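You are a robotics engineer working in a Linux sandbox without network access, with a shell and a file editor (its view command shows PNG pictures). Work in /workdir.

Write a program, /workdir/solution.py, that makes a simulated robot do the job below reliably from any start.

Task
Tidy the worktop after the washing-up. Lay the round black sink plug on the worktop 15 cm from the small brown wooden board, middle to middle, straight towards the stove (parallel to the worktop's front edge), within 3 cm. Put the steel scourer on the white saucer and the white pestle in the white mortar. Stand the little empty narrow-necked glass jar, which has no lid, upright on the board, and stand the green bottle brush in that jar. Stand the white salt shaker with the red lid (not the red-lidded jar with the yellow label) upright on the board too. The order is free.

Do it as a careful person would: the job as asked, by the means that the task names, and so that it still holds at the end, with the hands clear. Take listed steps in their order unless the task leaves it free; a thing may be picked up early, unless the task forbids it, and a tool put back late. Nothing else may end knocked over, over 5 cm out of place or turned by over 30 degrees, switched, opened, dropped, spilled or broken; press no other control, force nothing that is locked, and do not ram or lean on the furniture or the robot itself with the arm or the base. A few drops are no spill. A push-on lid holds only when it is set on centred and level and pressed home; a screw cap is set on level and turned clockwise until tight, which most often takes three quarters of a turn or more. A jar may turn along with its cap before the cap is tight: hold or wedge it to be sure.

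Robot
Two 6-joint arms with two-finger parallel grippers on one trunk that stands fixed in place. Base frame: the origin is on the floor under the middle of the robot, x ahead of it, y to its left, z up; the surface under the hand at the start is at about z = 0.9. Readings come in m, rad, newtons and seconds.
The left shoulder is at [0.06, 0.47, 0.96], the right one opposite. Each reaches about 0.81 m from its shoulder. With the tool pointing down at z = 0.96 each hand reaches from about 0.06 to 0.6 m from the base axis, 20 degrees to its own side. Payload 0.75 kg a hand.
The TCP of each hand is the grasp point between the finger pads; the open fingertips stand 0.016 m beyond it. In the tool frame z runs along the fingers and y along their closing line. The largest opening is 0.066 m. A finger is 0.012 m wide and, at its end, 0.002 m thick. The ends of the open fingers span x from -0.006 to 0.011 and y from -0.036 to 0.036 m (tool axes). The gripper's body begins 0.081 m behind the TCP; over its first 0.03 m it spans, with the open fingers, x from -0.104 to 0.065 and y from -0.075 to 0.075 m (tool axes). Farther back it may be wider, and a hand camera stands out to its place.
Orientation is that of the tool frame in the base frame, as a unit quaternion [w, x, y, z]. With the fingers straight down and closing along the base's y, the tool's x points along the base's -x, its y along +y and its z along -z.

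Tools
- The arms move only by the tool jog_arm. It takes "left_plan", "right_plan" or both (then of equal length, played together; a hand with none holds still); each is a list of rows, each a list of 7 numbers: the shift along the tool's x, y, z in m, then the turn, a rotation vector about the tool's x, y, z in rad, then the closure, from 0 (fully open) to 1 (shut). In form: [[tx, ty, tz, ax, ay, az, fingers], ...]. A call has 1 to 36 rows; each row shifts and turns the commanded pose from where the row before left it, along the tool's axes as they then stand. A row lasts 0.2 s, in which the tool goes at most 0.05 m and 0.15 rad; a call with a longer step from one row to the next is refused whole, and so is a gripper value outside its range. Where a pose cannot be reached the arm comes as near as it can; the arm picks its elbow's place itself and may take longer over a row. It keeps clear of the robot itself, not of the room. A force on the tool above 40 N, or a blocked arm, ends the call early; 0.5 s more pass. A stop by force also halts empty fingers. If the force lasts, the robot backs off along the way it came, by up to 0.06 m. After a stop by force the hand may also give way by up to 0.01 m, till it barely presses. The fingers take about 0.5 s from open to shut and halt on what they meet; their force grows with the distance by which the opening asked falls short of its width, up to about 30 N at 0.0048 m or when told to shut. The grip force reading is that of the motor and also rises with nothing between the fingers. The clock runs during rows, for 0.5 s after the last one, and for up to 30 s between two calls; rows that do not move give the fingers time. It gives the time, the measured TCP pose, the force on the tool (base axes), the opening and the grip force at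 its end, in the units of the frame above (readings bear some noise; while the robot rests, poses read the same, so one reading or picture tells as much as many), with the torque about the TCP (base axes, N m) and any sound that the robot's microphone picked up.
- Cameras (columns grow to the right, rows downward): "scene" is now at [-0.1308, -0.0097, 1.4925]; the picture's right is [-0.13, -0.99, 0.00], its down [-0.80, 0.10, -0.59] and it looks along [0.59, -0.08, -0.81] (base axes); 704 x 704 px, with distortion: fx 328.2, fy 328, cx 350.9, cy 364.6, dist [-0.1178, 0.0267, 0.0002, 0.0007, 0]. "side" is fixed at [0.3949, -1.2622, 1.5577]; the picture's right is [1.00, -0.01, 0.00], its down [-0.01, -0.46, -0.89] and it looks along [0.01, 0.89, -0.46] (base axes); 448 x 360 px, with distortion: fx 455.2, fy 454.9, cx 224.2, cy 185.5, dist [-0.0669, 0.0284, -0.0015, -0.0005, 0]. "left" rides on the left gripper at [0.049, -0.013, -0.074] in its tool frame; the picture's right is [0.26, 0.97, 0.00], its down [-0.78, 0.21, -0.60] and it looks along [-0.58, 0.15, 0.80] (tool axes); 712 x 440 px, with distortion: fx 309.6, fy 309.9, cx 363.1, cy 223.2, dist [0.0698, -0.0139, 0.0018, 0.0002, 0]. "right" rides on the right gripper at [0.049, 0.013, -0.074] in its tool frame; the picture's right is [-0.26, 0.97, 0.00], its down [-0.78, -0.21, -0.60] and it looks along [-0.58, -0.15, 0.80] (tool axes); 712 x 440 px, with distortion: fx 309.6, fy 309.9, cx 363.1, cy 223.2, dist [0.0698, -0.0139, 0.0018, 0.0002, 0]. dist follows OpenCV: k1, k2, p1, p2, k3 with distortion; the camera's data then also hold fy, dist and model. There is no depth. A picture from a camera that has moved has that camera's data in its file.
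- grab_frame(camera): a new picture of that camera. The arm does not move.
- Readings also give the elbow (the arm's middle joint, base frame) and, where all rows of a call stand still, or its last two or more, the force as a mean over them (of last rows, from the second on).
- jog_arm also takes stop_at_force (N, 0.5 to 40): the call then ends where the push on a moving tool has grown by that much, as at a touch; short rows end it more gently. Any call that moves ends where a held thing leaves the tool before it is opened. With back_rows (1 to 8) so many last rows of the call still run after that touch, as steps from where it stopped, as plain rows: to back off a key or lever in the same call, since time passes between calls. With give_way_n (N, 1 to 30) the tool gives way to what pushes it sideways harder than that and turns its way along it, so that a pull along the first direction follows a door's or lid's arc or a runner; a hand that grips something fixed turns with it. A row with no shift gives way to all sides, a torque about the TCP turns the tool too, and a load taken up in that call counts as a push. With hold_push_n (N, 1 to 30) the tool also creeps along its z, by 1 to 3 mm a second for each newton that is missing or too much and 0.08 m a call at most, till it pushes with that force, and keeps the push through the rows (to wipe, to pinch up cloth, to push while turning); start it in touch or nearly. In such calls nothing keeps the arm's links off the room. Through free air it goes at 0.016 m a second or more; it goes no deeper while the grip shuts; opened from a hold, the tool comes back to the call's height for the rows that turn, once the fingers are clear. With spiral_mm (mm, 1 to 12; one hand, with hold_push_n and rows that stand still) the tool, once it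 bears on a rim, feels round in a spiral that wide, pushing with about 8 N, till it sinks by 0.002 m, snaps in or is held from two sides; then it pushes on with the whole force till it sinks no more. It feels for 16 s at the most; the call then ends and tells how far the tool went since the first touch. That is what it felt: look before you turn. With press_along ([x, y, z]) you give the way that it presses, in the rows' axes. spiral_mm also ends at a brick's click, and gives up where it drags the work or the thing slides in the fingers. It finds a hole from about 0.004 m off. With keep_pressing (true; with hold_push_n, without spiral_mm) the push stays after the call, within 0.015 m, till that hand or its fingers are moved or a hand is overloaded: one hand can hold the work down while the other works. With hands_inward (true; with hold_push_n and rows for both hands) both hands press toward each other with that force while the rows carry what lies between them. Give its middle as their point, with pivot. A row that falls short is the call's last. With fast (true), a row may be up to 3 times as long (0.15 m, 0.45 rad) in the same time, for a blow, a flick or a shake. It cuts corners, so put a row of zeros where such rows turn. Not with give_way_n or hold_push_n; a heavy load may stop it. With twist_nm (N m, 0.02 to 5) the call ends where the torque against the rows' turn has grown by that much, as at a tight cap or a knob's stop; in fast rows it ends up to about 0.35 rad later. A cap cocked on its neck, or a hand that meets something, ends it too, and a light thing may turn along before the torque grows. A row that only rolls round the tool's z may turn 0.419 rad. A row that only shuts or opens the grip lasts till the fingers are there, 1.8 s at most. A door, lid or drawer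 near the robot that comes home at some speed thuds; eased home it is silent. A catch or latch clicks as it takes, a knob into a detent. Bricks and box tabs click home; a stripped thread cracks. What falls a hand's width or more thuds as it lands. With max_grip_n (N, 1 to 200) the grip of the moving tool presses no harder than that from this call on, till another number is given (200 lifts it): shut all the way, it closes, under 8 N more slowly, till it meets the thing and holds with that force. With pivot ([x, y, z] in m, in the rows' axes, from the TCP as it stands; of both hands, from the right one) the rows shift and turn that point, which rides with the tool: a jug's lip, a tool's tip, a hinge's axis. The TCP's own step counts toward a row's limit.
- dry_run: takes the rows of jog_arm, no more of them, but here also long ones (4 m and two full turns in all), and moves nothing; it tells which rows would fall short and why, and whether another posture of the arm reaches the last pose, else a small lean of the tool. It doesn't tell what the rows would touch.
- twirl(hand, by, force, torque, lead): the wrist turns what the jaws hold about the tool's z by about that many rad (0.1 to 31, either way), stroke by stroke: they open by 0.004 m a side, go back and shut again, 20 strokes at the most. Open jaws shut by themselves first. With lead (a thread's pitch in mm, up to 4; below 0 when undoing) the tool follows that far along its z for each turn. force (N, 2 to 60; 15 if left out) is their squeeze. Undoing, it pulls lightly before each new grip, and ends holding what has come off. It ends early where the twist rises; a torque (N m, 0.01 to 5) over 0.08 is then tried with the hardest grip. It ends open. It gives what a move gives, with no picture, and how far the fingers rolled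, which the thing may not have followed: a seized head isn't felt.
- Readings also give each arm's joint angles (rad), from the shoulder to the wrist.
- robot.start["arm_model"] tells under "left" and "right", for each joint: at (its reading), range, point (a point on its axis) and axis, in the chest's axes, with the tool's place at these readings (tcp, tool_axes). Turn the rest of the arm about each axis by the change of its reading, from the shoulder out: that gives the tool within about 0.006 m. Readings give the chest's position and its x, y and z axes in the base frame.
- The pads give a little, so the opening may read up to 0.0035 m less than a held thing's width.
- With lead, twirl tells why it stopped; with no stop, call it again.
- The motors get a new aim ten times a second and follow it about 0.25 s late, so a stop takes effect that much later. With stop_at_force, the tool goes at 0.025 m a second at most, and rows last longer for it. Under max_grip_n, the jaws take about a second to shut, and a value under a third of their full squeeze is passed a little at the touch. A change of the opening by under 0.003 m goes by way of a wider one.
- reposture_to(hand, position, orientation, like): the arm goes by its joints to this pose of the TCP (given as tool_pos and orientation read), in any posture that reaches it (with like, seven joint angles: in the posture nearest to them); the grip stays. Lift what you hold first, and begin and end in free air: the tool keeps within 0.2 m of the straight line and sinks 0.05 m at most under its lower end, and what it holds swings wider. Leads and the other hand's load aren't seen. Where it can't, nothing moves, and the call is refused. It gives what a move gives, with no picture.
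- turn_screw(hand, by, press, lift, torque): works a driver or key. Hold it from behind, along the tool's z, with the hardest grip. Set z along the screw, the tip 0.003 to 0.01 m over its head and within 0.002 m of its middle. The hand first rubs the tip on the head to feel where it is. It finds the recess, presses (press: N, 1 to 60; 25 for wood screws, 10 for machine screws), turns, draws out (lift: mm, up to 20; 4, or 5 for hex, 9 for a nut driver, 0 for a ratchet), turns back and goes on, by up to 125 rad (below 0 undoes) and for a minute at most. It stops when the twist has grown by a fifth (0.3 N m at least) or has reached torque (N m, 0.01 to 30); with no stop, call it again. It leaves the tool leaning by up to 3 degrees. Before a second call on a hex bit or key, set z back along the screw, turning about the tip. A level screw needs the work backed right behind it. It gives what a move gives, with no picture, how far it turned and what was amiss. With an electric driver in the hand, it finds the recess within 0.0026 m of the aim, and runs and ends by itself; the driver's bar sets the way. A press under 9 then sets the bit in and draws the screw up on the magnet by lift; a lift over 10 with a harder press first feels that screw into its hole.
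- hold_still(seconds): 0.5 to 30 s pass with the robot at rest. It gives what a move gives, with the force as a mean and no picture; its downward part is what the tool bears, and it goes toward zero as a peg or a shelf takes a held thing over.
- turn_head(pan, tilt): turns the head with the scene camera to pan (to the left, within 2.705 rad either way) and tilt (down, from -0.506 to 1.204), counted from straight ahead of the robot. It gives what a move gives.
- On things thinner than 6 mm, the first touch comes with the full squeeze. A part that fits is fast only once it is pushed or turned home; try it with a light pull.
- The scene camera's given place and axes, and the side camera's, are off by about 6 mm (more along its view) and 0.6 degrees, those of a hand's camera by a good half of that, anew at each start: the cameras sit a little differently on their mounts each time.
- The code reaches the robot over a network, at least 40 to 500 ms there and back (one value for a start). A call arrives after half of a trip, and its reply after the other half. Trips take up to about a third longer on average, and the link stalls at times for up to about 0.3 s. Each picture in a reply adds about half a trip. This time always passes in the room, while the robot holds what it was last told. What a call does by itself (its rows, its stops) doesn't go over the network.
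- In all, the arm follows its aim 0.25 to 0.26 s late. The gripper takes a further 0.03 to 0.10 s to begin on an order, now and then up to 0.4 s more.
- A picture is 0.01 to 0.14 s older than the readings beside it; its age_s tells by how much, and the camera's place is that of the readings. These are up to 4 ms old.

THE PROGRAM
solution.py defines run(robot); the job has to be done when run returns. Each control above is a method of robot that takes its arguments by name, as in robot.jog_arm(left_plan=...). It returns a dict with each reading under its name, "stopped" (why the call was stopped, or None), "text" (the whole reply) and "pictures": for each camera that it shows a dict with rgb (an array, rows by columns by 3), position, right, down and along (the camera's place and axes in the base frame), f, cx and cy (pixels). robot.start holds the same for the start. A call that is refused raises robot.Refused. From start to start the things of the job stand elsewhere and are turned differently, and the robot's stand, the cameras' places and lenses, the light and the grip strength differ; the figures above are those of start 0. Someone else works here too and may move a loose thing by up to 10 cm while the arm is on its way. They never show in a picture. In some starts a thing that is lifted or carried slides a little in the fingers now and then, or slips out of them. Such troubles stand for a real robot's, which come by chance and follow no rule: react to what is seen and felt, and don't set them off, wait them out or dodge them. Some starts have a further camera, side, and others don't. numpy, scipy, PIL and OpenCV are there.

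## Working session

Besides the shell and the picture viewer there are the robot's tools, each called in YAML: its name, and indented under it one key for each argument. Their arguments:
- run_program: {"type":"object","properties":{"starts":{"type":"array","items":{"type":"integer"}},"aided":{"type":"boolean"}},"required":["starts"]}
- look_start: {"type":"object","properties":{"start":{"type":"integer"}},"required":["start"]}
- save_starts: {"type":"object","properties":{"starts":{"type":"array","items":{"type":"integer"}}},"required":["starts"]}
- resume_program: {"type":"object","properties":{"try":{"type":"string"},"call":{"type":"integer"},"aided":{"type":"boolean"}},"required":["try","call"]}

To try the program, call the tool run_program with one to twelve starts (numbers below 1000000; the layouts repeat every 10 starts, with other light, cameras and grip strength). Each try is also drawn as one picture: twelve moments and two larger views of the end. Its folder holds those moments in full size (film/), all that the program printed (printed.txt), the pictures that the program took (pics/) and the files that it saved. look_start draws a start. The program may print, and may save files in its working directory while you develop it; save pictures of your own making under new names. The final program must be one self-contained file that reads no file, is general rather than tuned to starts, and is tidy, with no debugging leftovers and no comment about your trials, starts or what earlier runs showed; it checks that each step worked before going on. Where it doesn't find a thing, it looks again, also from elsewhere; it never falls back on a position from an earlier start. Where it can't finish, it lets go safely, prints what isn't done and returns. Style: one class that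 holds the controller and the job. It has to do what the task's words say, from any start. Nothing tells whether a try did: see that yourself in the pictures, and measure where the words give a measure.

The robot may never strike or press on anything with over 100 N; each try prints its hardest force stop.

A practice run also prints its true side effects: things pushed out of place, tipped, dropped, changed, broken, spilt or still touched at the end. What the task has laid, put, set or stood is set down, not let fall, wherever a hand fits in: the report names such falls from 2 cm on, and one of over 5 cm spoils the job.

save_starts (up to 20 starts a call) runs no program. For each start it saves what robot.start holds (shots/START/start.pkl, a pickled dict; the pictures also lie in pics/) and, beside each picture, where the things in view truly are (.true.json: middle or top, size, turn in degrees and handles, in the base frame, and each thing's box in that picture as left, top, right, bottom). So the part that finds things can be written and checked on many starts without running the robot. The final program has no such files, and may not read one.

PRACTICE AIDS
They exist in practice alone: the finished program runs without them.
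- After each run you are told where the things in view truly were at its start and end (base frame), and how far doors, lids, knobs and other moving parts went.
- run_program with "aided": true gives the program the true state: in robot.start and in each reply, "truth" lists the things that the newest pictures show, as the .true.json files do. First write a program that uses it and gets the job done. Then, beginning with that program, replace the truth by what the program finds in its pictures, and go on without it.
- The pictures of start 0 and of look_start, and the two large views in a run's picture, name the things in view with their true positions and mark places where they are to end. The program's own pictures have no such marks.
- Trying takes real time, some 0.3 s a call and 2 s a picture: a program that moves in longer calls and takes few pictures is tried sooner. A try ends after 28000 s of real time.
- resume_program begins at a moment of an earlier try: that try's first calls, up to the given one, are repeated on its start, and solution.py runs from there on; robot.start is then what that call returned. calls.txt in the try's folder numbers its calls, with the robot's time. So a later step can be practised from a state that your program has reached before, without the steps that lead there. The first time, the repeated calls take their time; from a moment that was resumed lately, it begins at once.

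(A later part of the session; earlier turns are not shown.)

View /workdir/tmp/s.png

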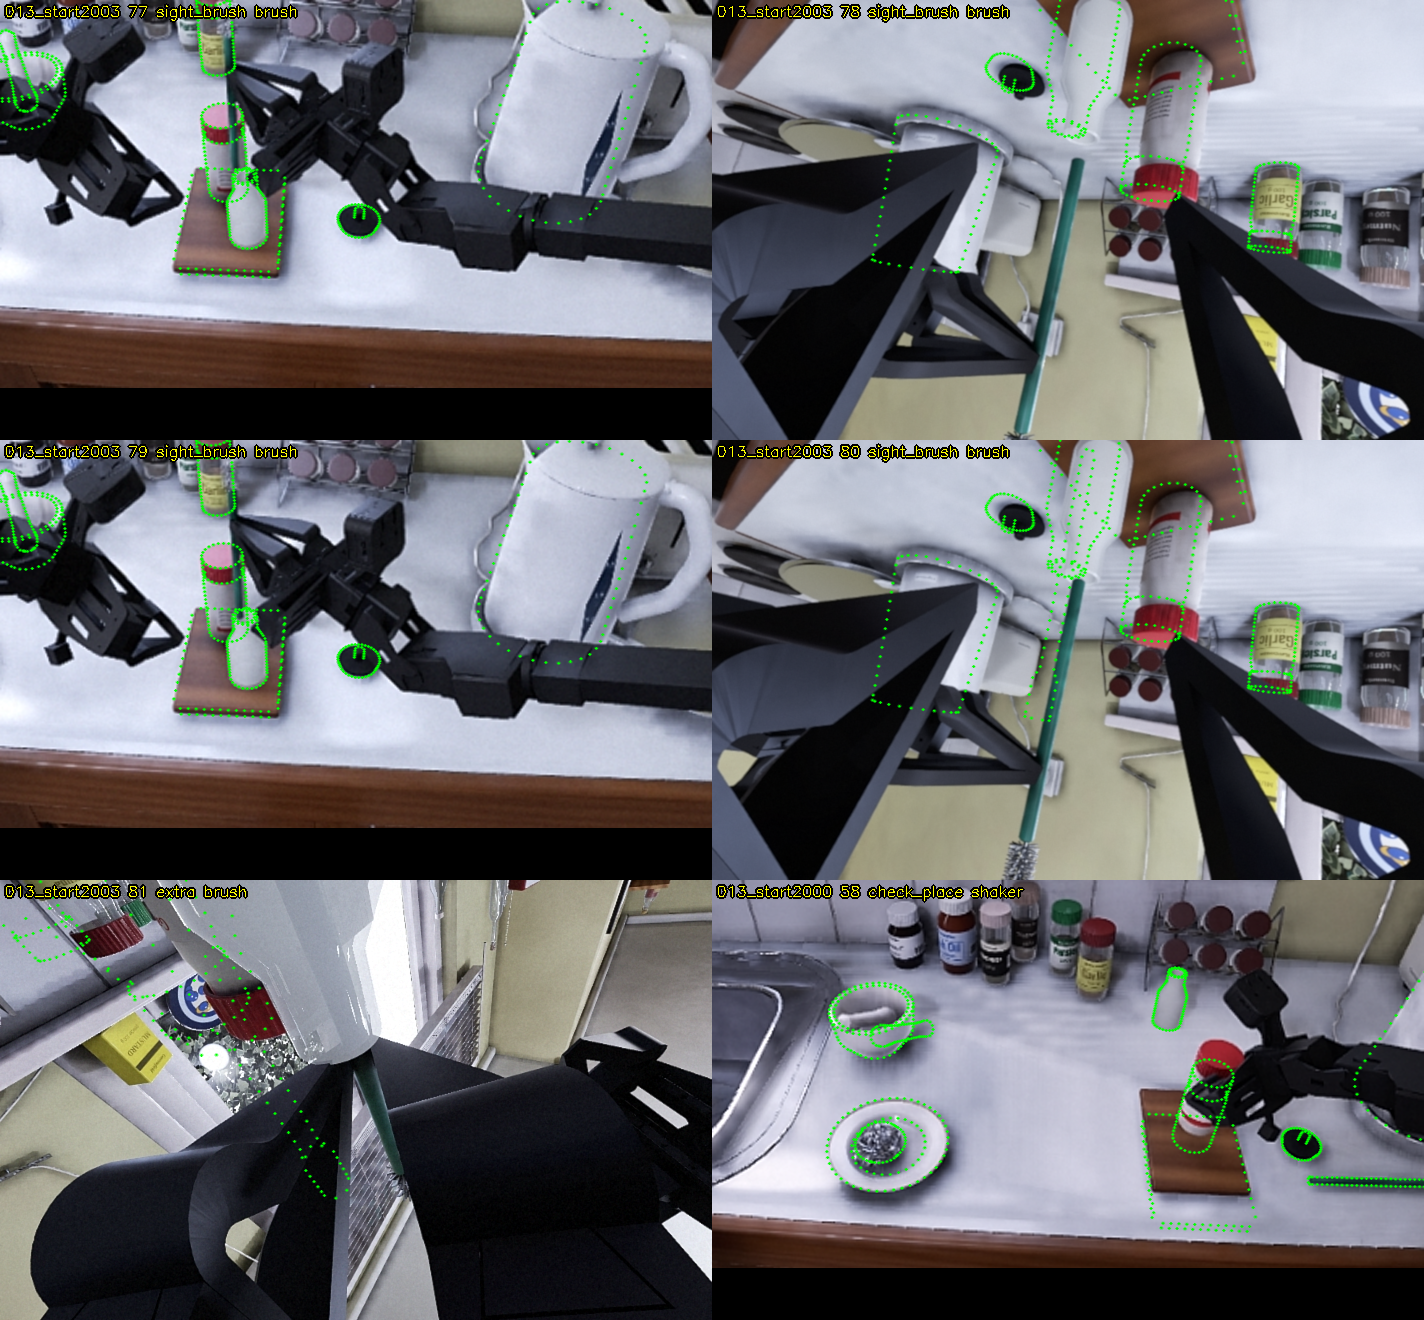

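```bash
cd /workdir && ls && wc -l src/*.py && cat src/a_head.py src/b_motion.py
```

```text
dev
pics
runs
shots
solution.py
src
start0
tmp
  134 src/a_head.py
  316 src/b_motion.py
  277 src/c_vision.py
  193 src/c_wfind.py
   47 src/c_xcalib.py
  157 src/d_plan.py
  329 src/e_job.py
 1453 total
"""Tidies the worktop after the washing-up with a two-armed robot."""
from collections import Counter
from contextlib import contextmanager, suppress
from types import SimpleNamespace as Record

import cv2
import numpy as np
from scipy.spatial.transform import Rotation


class Tidier:
    """The controller and the job. Lengths are in m, angles in rad, places in the base frame.

    A thing is known by its foot (the middle of its underside) and its axis (from foot to top).
    A pose is a position and a 3 x 3 matrix whose columns are the tool's axes.
    """

    UP = np.array([0.0, 0.0, 1.0])
    WORKTOP = 0.9
    BOARD = np.array([0.17, 0.12, 0.012])
    PLUG_DISTANCE = 0.15
    ORDER = ("scourer", "plug", "pestle", "shaker", "jar", "brush")
    HOSTS = {"scourer": "saucer", "pestle": "mortar", "brush": "jar"}
    FLOORS = {"saucer": 0.008, "mortar": 0.012, "jar": 0.005}
    FAINT = ("shaker", "scourer", "jar", "pestle")
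    STANDOFF, LIFT, RETREAT = 0.1, 0.025, 0.075
    MOST_FAILURES, MOST_ROUNDS = 5, 40

    # The things in the order of searching: the least score of a true match, and the step of the search.
    SOUGHT = {"board": (0.45, 0.014), "kettle": (0.33, 0.012), "plug": (0.4, 0.006), "shaker": (0.25, 0.006),
              "spice jar": (0.3, 0.006), "saucer": (0.35, 0.008), "mortar": (0.3, 0.008), "brush": (0.3, 0.012),
              "scourer": (0.3, 0.006), "jar": (0.22, 0.005), "pestle": (0.29, 0.005)}

    # Outlines of the round things, as (radius, height) from the foot upwards.
    PROFILES = {
        "plug": [(0.022, 0), (0.025, 0.009), (0.0055, 0.0095), (0.0055, 0.024)],
        "scourer": [(0.012, 0.001), (0.025, 0.006), (0.031, 0.015), (0.025, 0.025), (0.012, 0.031)],
        "pestle": [(0.008, 0), (0.014, 0.005), (0.016, 0.015), (0.012, 0.04), (0.0095, 0.1),
                   (0.011, 0.118), (0.005, 0.125)],
        "jar": [(0.0215, 0), (0.0215, 0.052), (0.013, 0.072), (0.013, 0.092)],
        "shaker": [(0.024, 0.002), (0.024, 0.08), (0.021, 0.092), (0.023, 0.093), (0.023, 0.115)],
        "brush": [(0.0045, 0), (0.0045, 0.16), (0.008, 0.162), (0.008, 0.19)],
        "saucer": [(0.04, 0), (0.075, 0.02)],
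        "mortar": [(0.035, 0), (0.056, 0.028), (0.06, 0.067)],
        "spice jar": [(0.025, 0.002), (0.025, 0.08), (0.021, 0.098), (0.024, 0.099), (0.024, 0.12)],
        "kettle": [(0.078, 0.022), (0.06, 0.235)],
    }

    INNER_RINGS = {"mortar": [(0.053, 0.067)], "saucer": [(0.046, 0.013)], "jar": [(0.0105, 0.092)]}
    CREASES = {"mortar": 0.7, "saucer": 1.0, "jar": 0.5, "shaker": 0.3, "spice jar": 0.3}
    TALL = ("pestle", "jar", "shaker", "brush")

    # Colours of the things: the colour, the factor left when it is missing, the angles round the axis
    # (from the camera's side) at which it is tested, and (radius, height) where it is and is not.
    FRONT, ROUND = (-0.6, 0, 0.6), (0, 1.05, 2.1, 3.15, 4.2, 5.25)
    COLOURS = {
        "plug": [("dark", 0, ROUND, [(0.01, 0.009), (0.019, 0.009)], [(0.04, 0.008)])],
        "scourer": [("speckled", 0, ROUND, [(0.008, 0.025), (0.02, 0.02)], [(0.048, 0.012)])],
        "pestle": [("white", 0, FRONT, [(0.014, 0.025), (0.011, 0.055), (0.01, 0.08), (0.01, 0.11)], [])],
        "jar": [("white", 0, FRONT, [(0.0215, 0.015), (0.0215, 0.045), (0.013, 0.08)], []),
                ("glass", 0.4, FRONT, [(0.0215, 0.01), (0.0215, 0.025), (0.0215, 0.04), (0.019, 0.056)],
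                 [(0.032, 0.005), (0.032, 0.02), (0.032, 0.035)])],
        "shaker": [("red", 0, FRONT, [(0.023, 0.099), (0.023, 0.109)], []),
                   ("white", 0.1, FRONT, [(0.024, 0.028), (0.024, 0.042), (0.024, 0.056)], [])],
        "spice jar": [("red", 0.2, FRONT, [(0.024, 0.104), (0.024, 0.114)], []),
                      ("yellow", 0, FRONT, [(0.025, 0.025), (0.025, 0.04), (0.025, 0.055)], [])],
        "brush": [("green", 0, (0,), [(0.002, z) for z in np.linspace(0.004, 0.155, 14)],
                   [(0.001, -0.008), (0.001, 0.172), (0.001, 0.182), (0.014, 0.04), (0.014, 0.12)])],
        "saucer": [("white", 0, ROUND, [(0.03, 0.008), (0.06, 0.016)], [])],
        "mortar": [("white", 0, ROUND, [(0.048, 0.06), (0.057, 0.067)], [])],
        "kettle": [("white", 0, FRONT, [(0.073, 0.06), (0.068, 0.13), (0.062, 0.2)], [])],
        "board": [("brown", 0, (0.6, 2.54, 3.74, 5.68), [(0.03, 0.012), (0.06, 0.012), (0.09, 0.012)], [(0.135, 0.006)]),
                  ("brown", 0.2, (-0.3, 0, 0.3, 2.84, 3.14, 3.44), [(0.04, 0.012), (0.07, 0.012)], [(0.106, 0.006)])],
    }

    # How a thing is gripped: the height of the grip above its foot, how far beyond the TCP that
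    # point lies, its width there, the opening on the way in, and the least, best and largest tilt.
    GRIPS = {
        "plug": Record(height=0.0205, depth=0.008, width=0.011, opening=0.03, tilts=(0.0, 0.3, 0.7)),
        "scourer": Record(height=0.015, depth=0.005, width=0.054, opening=0.066, tilts=(0.0, 0.3, 0.7)),
        "pestle": Record(height=0.098, depth=-0.004, width=0.019, opening=0.066, tilts=(0.5, 0.8, 1.3)),
        "jar": Record(height=0.045, depth=-0.004, width=0.043, opening=0.066, tilts=(0.5, 0.75, 1.1)),
        "shaker": Record(height=0.064, depth=-0.004, width=0.048, opening=0.066, tilts=(0.6, 0.85, 1.3)),
        "brush": Record(height=0.125, depth=0.011, width=0.009, opening=0.04, tilts=(1.55, 1.65, 1.85)),
    }

    # The arms: links, the upper arm's built-in bend, joint ranges with a margin.
    SHOULDERS = {"left": np.array([0.06, 0.47, 0.96]), "right": np.array([0.06, -0.47, 0.96])}
    UPPER_ARM, FOREARM, HAND, BEND = 0.3059, 0.3, 0.1997, 0.196
    LOWEST = np.array([-2.5, -1.7, 0.53, -1.35, -1.7, -2.85])
    HIGHEST = np.array([2.5, 1.15, 2.95, 1.35, 2.12, 2.85])
    FULL_OPENING = 0.066

    # Balls (x, y, z, radius) in the tool frame that cover the gripper, and one finger from its pad.
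    BODY_BALLS = np.array(
        [(x, y, -0.087, 0.015) for x in (-0.02, 0.02) for y in (-0.062, -0.03, 0, 0.03, 0.062)]
        + [(0.053, -0.008, -0.078, 0.014), (0.053, 0.008, -0.078, 0.014), (-0.055, 0, -0.115, 0.024),
           (-0.083, 0, -0.11, 0.027), (0, 0, -0.115, 0.03), (0, 0, -0.15, 0.033), (0, 0, -0.195, 0.033)])
    FINGER_BALLS = np.array(
        [(0.002, 0.001, 0.011, 0.005), (0.002, 0.004, -0.004, 0.008), (-0.008, 0.008, -0.024, 0.01),
         (0.008, 0.008, -0.024, 0.01), (-0.016, 0.014, -0.046, 0.014), (0.014, 0.014, -0.046, 0.014),
         (0, 0.016, -0.066, 0.018)])

    FINGER_CORNERS = np.array(
        [(x, y, 0.0153) for x in (-0.0015, 0.009) for y in (-0.0005, 0.002)]
        + [(x, y, -0.046) for x in (-0.026, 0.026) for y in (0.002, 0.024)] + [(0.028, y, -0.062) for y in (0, 0.029)])
    FINGERTIP_EDGES = np.array([[(-0.0088, 0.0018, -0.0069), (-0.001, -0.0004, 0.0151)],
                                [(-0.001, -0.0004, 0.0151), (0.0086, -0.0004, 0.0151)],
                                [(0.0086, 0.0018, 0.0151), (0.0142, 0.0074, -0.0069)]])

    class Setback(Exception):
        """A step did not work out; the job looks again and plans anew."""

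    def __init__(self, robot):
        self.robot = robot
        self.reading = robot.start
        self.random = np.random.default_rng(0)
        self.things = {}
        self.along_edge = np.array([0.0, -1.0, 0.0])
        self.front = None
        self.scene_offset = np.zeros(3)
        self.background = None
        self.busy_with = "view"
        self.headroom = 0.0
        self.prepared = False
        self.failures = Counter()
        self.doubts = []
        self.disturbed = set()
        self.hands = {}
        for side in self.SHOULDERS:
            self.hands[side] = Record(side=side, shoulder=self.SHOULDERS[side], wrist_errors=np.zeros(3),
                                      mount=np.zeros(3), offset=np.zeros(3), closure=0.0, load=None, way_out=None)
            self.hands[side].aim = self.read_pose(self.hands[side])

    # ------------------------------------------------------------------ geometry

    @staticmethod
    def turn(axis, angle):
        """Matrices that turn by the angle (or angles) about the axis."""
        vectors = np.multiply.outer(angle, np.asarray(axis, float))
        return Rotation.from_rotvec(vectors.reshape(-1, 3)).as_matrix().reshape(vectors.shape + (3,))

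    @staticmethod
    def unit(vector):
        return vector / (np.linalg.norm(vector, axis=-1, keepdims=True) + 1e-12)

    def whim(self, count, repeats):
        """Random costs that make a step which is being repeated choose differently."""
        return self.random.random(count) * 0.4 * min(repeats, 3)

    def leeway(self):
        """How much closer to things a step may come after it has failed."""
        return 0.0015 * min(self.failures[self.busy_with], 4)

    def axes(self, heading, tilt, roll=0.0):
        """The tool's axes when it leans from straight down by tilt, towards heading."""
        return self.turn(self.UP, heading) @ self.turn((0, 1, 0), np.pi - tilt) @ self.turn(self.UP, roll)

    @staticmethod
    def bearing(hand, point):
        return np.arctan2(point[..., 1] - hand.shoulder[1], point[..., 0] - hand.shoulder[0])

    def joints(self, hand, position, axes):
        """Joint angles, wrist and elbow for poses; poses out of reach get a straight elbow."""
        wrist = position - self.HAND * axes[..., 2]
        reach = wrist - hand.shoulder
        pan = self.bearing(hand, wrist)
        a, b = self.UPPER_ARM, self.FOREARM
        bend = np.arccos(np.clip(((reach ** 2).sum(-1) - a * a - b * b) / (2 * a * b), -1, 1))
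        lean = (np.arctan2(np.hypot(reach[..., 0], reach[..., 1]), reach[..., 2])
                - np.arctan2(b * np.sin(bend), a + b * np.cos(bend)))
        outward = np.stack([np.cos(pan), np.sin(pan), 0 * pan], -1)
        elbow = hand.shoulder + a * (np.sin(lean)[..., None] * outward + np.cos(lean)[..., None] * self.UP)
        rest = np.swapaxes(self.turn(self.UP, pan) @ self.turn((0, 1, 0), lean + bend), -1, -2) @ axes
        ahead, aside = rest[..., 0, 2], rest[..., 1, 2]
        twist = np.arctan(aside * ahead / (ahead ** 2 + 1e-6))
        pitch = np.arctan2(ahead * np.cos(twist) + aside * np.sin(twist), rest[..., 2, 2])
        across = -np.sin(twist)[..., None] * rest[..., 0, :] + np.cos(twist)[..., None] * rest[..., 1, :]
        roll = np.arctan2(across[..., 0], across[..., 1])
        angles = np.stack([pan, lean - self.BEND, bend + self.BEND, twist, pitch, roll], -1)
        return angles, wrist, elbow

    def twist(self, hand, position, axes, changes):
        """How the tool turns in the base frame when the wrist's three joints change a little."""
        angles, wrist, elbow = self.joints(hand, position, axes)
        hinge = np.sin(angles[..., 5:]) * axes[..., 0] + np.cos(angles[..., 5:]) * axes[..., 1]
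        return Rotation.from_rotvec(changes @ np.stack([self.unit(wrist - elbow), hinge, axes[..., 2]], -2)).as_matrix()

    def cylinders(self, name, thing):
        """Cylinders (foot, axis, radius, height) that cover a thing."""
        if name == "board":
            return [(thing.foot + shift * thing.long_side, self.UP, 0.066, self.BOARD[2])
                    for shift in (-0.032, 0.032)]
        radius, height = np.max(self.PROFILES[name], axis=0)
        if name == "kettle":
            handle = thing.foot + 0.08 * self.along_edge - 0.05 * np.cross(self.UP, self.along_edge)
            return [(thing.foot, self.UP, radius, height + 0.035), (thing.foot, self.UP, 0.095, 0.028),
                    (handle, self.UP, 0.065, height)]
        if name == "jar":
            return [(thing.foot, thing.axis, radius, 0.064), (thing.foot, thing.axis, 0.014, height)]
        if name == "pestle":
            return [(thing.foot, thing.axis, radius, 0.04), (thing.foot, thing.axis, 0.012, height)]
        if name == "brush" and thing.axis[2] > 0.7:
            return [(thing.foot + 0.1 * self.UP, self.UP, 0.028, height - 0.1)]
        if name == "plug":
            return [(thing.foot, thing.axis, radius, 0.01), (thing.foot, thing.axis, 0.006, height)]
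        return [(thing.foot, thing.axis, radius, height)]

    def gap_to_things(self, centres, radii, skip=()):
        """The least gap between balls (last two dimensions) and the known things."""
        gap = np.full(centres.shape[:-2], 1.0)
        for name, thing in self.things.items():
            if name in skip:
                continue
            for foot, axis, radius, height in self.cylinders(name, thing):
                offset = centres - foot
                along = offset @ axis
                beside = np.sqrt(np.maximum(np.einsum("...i,...i", offset, offset) - along ** 2, 0)) - radius
                beyond = np.maximum(along - height, -along)
                inside = np.minimum(np.maximum(beside, beyond), 0)
                distance = np.hypot(np.maximum(beside, 0), np.maximum(beyond, 0)) + inside
                gap = np.minimum(gap, (distance - radii).min(-1))
        return gap

    def load_balls(self, load):
        """Balls in the tool frame that cover a held thing, without reaching past its ends."""
        radius, height = np.max(self.PROFILES[load.name], axis=0)
        if height > 2 * radius:
            steps = np.linspace(radius, height - radius, min(9, int(height / radius)))
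            return np.array([(*(load.foot + step * load.axis), radius) for step in steps])
        first = self.unit(np.cross(load.axis, (0.3, 1, 0.1)))
        ring = self.turn(load.axis, np.arange(6) * np.pi / 3) @ first * (radius - height / 2)
        return np.c_[load.foot + load.axis * height / 2 + ring, np.full(6, height / 2)]

    def hand_balls(self, opening):
        finger = self.FINGER_BALLS + (0, opening / 2, 0, 0)
        return np.vstack([self.BODY_BALLS, finger, finger * (1, -1, 1, 1)])

    def overreach(self, angles):
        """How far the joints are beyond their ranges."""
        return np.maximum(self.LOWEST - angles, angles - self.HIGHEST)

    def assess(self, hand, position, axes, opening, load=None, skip=(), slack=0.0):
        """For poses: the joint angles, and the least gap of arm, hand and load to anything else."""
        angles, wrist, elbow = self.joints(hand, position, axes)
        balls = self.hand_balls(opening)
        above_worktop = np.ones(len(balls))
        above_worktop[:len(self.BODY_BALLS)] = 0
        if load is not None:
            balls = np.vstack([balls, self.load_balls(load)])
            above_worktop = np.r_[above_worktop, np.zeros(len(balls) - len(above_worktop))]
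        centres = position[..., None, :] + balls[:, :3] @ np.swapaxes(axes, -1, -2)
        floor = (centres[..., 2] - balls[:, 3] - self.WORKTOP + 0.03 * above_worktop).min(-1) - self.headroom
        forearm = wrist[..., None, :] + np.linspace(0.15, 0.9, 5)[:, None] * (elbow - wrist)[..., None, :]
        centres = np.concatenate([centres, forearm], -2)
        gap = np.minimum(floor, self.gap_to_things(centres, np.r_[balls[:, 3], np.full(5, 0.045)], skip))
        return angles, np.where((self.overreach(angles) < slack).all(-1), gap, -1.0)

    # ------------------------------------------------------------------ moving

    def call(self, control, **arguments):
        try:
            reply = getattr(self.robot, control)(**arguments)
        except self.robot.Refused as refusal:
            raise self.Setback(f"{control} was refused: {refusal}") from refusal
        if "left_tool_pos" in reply:
            self.reading = reply
        return reply

    def read_pose(self, hand):
        """The pose of the hand as its motors report it."""
        w, x, y, z = self.reading[hand.side + "_orientation"]
        return np.array(self.reading[hand.side + "_tool_pos"]), Rotation.from_quat([x, y, z, w]).as_matrix()

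    def pose(self, hand):
        """The pose of the hand with its measured errors put right."""
        position, axes = self.read_pose(hand)
        return position - hand.offset, self.twist(hand, position, axes, hand.wrist_errors) @ axes

    def width(self, hand):
        return self.reading[hand.side + "_width"]

    def check_stop(self, hand, reply):
        if reply["stopped"]:
            hand.aim = self.read_pose(hand)
            raise self.Setback(f"the {hand.side} arm was stopped: {reply['stopped']}")

    def play(self, hand, poses, speed, **options):
        """Leads the commanded pose through the poses, at most speed m a row."""
        position, axes = hand.aim
        rows = []
        for next_position, next_axes in poses:
            shift = next_position - position
            rotation = Rotation.from_matrix(axes.T @ next_axes).as_rotvec()
            count = int(np.ceil(max(np.linalg.norm(shift) / speed, np.linalg.norm(rotation) / 0.14, 1)))
            for _ in range(count):
                rows.append([*map(float, axes.T @ shift / count), *map(float, rotation / count), hand.closure])
                axes = axes @ Rotation.from_rotvec(rotation / count).as_matrix()
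            position = next_position
        for first in range(0, len(rows), 36):
            reply = self.call("jog_arm", **{hand.side + "_plan": rows[first:first + 36]}, **options)
            self.check_stop(hand, reply)
        hand.aim = position, axes

    def go(self, hand, position, axes, speed=0.012, tolerance=0.0015, tries=3):
        """Goes straight to a pose nearby, and makes up for where the soft joints come to rest."""
        for attempt in range(tries):
            now, now_axes = self.pose(hand)
            miss = position - now
            skew = Rotation.from_matrix(axes @ now_axes.T).as_rotvec()
            if attempt and np.linalg.norm(miss) < tolerance and np.linalg.norm(skew) < 0.02:
                break
            if attempt:
                miss *= min(1.0, 0.008 / (np.linalg.norm(miss) + 1e-9))
            aim_axes = Rotation.from_rotvec(skew * (0.6 if attempt else 1)).as_matrix() @ hand.aim[1]
            if np.linalg.norm(skew) < 0.012:
                aim_axes = hand.aim[1]
            self.play(hand, [(hand.aim[0] + miss, aim_axes)], speed)

    def shift(self, hand, vector, speed=0.012):
        self.play(hand, [(hand.aim[0] + vector, hand.aim[1])], speed)

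    def touch_down(self, hand, direction, least, most):
        """Advances in small steps until the tool no longer follows, then eases the push.

        Friction holds a resting arm for a while, so a halt counts sooner once the tool has been seen to move
        and has gone the least way at which a touch is expected.
        """
        step, start = 0.003, self.pose(hand)[0]
        gone, halts, moving = 0.0, 0, False
        for _ in range(int(most / step) + 24):
            self.shift(hand, step * direction)
            progress = (self.pose(hand)[0] - start) @ direction - gone
            gone += progress
            halts = halts + 1 if progress < 0.45 * step else 0
            moving = moving or progress > 0.8 * step
            push = -direction @ self.reading[hand.side + "_force"]
            if halts >= (12 if not moving else 7 if gone < least else 4) or (halts and push > 22):
                self.shift(hand, -step * min(halts, 4) * direction)
                return
            if gone > most:
                return

    def set_fingers(self, hand, opening, rows=1):
        closures = np.linspace(hand.closure, 1 - opening / self.FULL_OPENING, rows + 1)[1:].clip(0, 1)
        hand.closure = float(closures[-1])
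        self.call("jog_arm", **{hand.side + "_plan": [[0] * 6 + [float(c)] for c in closures]})

    def blend(self, hand, points, frames, share):
        """Poses along legs from way point to way point; the tool turns along with the arm."""
        own = Rotation.from_matrix((self.turn(self.UP, -self.bearing(hand, points)) @ frames).reshape(-1, 3, 3))
        index = np.arange(len(own)).reshape(points.shape[:-1])
        begin, end = index[..., :-1].ravel(), index[..., 1:].ravel()
        turns = (own[begin].inv() * own[end]).as_rotvec()[:, None] * share[:, None]
        turned = own[np.repeat(begin, len(share))] * Rotation.from_rotvec(turns.reshape(-1, 3))
        position = points[..., :-1, None, :] + share[:, None] * np.diff(points, axis=-2)[..., None, :]
        position = position.reshape(*points.shape[:-2], -1, 3)
        axes = turned.as_matrix().reshape(position.shape + (3,))
        return position, self.turn(self.UP, self.bearing(hand, position)) @ axes

    def route(self, hand, start, goal, opening, load):
        """A short and clear way between two poses, as way points with their tool axes."""
        ends = np.array([start[0], goal[0]])
        end_axes = np.array([start[1], goal[1]])
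        slack = np.maximum(self.overreach(self.joints(hand, ends, end_axes)[0]).max(0) + 0.04, 0)
        end_gap = self.assess(hand, ends, end_axes, opening, load, slack=slack)[1]
        least = min(0.008, end_gap.min() - 0.003) - self.leeway()
        heading = self.bearing(hand, ends)
        outward = np.stack([np.cos(heading), np.sin(heading), 0 * heading], -1)
        own = self.turn(self.UP, -heading) @ end_axes
        unswung = self.turn(self.UP, np.arctan2(own[:, 0, 1], own[:, 1, 1])) @ own
        keep_upright = load is not None and (end_axes @ load.axis)[:, 2].min() > 0.94
        best, best_cost, count, polished = None, np.inf, 120, 0
        for attempt in range(20):
            draw = self.random.random((count, 2, 6))
            draw[0] = (0, 0, 0.5, 0, 0, 0)
            if best is not None:
                draw = np.clip(best[2] + self.random.normal(0, 0.1, draw.shape), 0, 1)
            back, rise, aside, early, neutral, tilt = np.moveaxis(draw, -1, 0)
            via = ends + (0.3 * rise ** 1.5)[..., None] * self.UP - (0.28 * back ** 2)[..., None] * outward
            via += (0.8 * (aside - 0.5) ** 3)[..., None] * np.cross(self.UP, outward)
            via += (0.4 * early ** 2)[..., None] * (ends[::-1] - ends) * (1, 1, 0)
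            in_plane = unswung if keep_upright else self.axes(0, np.clip(2.4 * tilt - 0.3, 0, 1.65))
            via_own = np.where((neutral > 0.4)[..., None, None], in_plane, own)
            via_axes = self.turn(self.UP, self.bearing(hand, via)) @ via_own
            points = np.insert(np.tile(ends, (count, 1, 1)), [1, 1], via, axis=1)
            frames = np.insert(np.tile(end_axes, (count, 1, 1, 1)), [1, 1], via_axes, axis=1)
            position, axes = self.blend(hand, points, frames, np.linspace(0, 1, 14))
            angles, gap = self.assess(hand, position, axes, opening, load, slack=slack)
            steps = np.abs(np.diff(angles, axis=1))
            lengths = np.linalg.norm(np.diff(position, axis=1), axis=-1)
            tight = (np.maximum(0.035 - gap[:, 1:], 0) / 0.01) ** 2
            cost = lengths.sum(1) + 0.06 * steps.sum((1, 2)) + (tight * (3 * lengths + 0.004)).sum(1)
            if load is not None:
                cost += 1.5 * (position[..., 2].max(1) - self.WORKTOP)
                cost += 8 * np.maximum(self.front + 0.06 - position[..., 0], 0).max(1)
            cost[(gap[:, 1:].min(1) < least) | (steps.max((1, 2)) > 0.45)] = np.inf
            pick = cost.argmin()
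            polished += best is not None
            if cost[pick] < best_cost:
                best, best_cost = (points[pick], frames[pick], draw[pick]), cost[pick]
            if polished >= (2 if load is None else 4):
                break
        if best is None:
            raise self.Setback(f"there is no clear way for the {hand.side} arm")
        return best[:2]

    def swing(self, hand, position, axes):
        """Goes to a pose nearby joint by joint, which takes the wrist safely through its dead point."""
        x, y, z, w = Rotation.from_matrix(axes).as_quat().tolist()
        like = np.insert(self.joints(hand, position, axes)[0], 2, 0.0).tolist()
        reply = self.call("reposture_to", hand=hand.side, position=position.tolist(), orientation=[w, x, y, z], like=like)
        hand.aim = position, axes
        self.check_stop(hand, reply)

    def travel(self, hand, position, axes):
        """Goes round everything known to a pose in free air."""
        opening = self.width(hand)
        points, frames = self.route(hand, self.pose(hand), (position, axes), opening, hand.load)
        path, path_axes = self.blend(hand, points, frames, np.linspace(0, 1, 60))
        angles = self.joints(hand, path, path_axes)[0]
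        speed, rate = (0.035, 0.13) if hand.load is None else (0.022, 0.1)
        turned = Rotation.from_matrix(np.swapaxes(path_axes[:-1], 1, 2) @ path_axes[1:]).magnitude()
        effort = np.maximum(np.linalg.norm(np.diff(path, axis=0), axis=1) / speed,
                            np.maximum(np.abs(np.diff(angles, axis=0)).max(1), turned) / rate)
        clock = np.r_[0, np.cumsum(effort + 1e-6)]
        ticks = np.arange(1, np.ceil(clock[-1]) + 3)
        pace = np.cumsum(np.minimum(np.minimum(ticks, ticks[::-1]) / 3, 1))
        chosen = np.searchsorted(clock, pace / pace[-1] * clock[-1]).clip(0, len(path) - 1)
        poses = list(zip(path + hand.offset, self.twist(hand, path, path_axes, -hand.wrist_errors) @ path_axes))
        pitch = angles[chosen, 4]
        straight = np.abs(pitch) < 0.22
        straight[[0, -1]] = False
        for leg in np.split(np.arange(len(chosen)), np.nonzero(np.diff(straight))[0] + 1):
            if straight[leg[0]] and pitch[leg[0] - 1] * pitch[leg[-1] + 1] < 0:
                self.swing(hand, *poses[chosen[leg[-1] + 1]])
            else:
                self.play(hand, [poses[i] for i in chosen[leg]], 0.049)
        if np.linalg.norm(self.pose(hand)[0] - position) > 0.035:
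            hand.aim = self.read_pose(hand)
            raise self.Setback(f"the {hand.side} arm did not arrive")

    def park(self, hand):
        """Takes the hand up and to its own side, out of the scene camera's view."""
        position = hand.shoulder + (0.22, 0, 0.25)
        if np.linalg.norm(self.pose(hand)[0] - position) > 0.04:
            self.travel(hand, position, self.axes(0.0, 0.25))
        if abs(self.reading[hand.side + "_joint angles"][4]) > 1.7:
            self.swing(hand, position, self.axes(0.0, 0.25))
```

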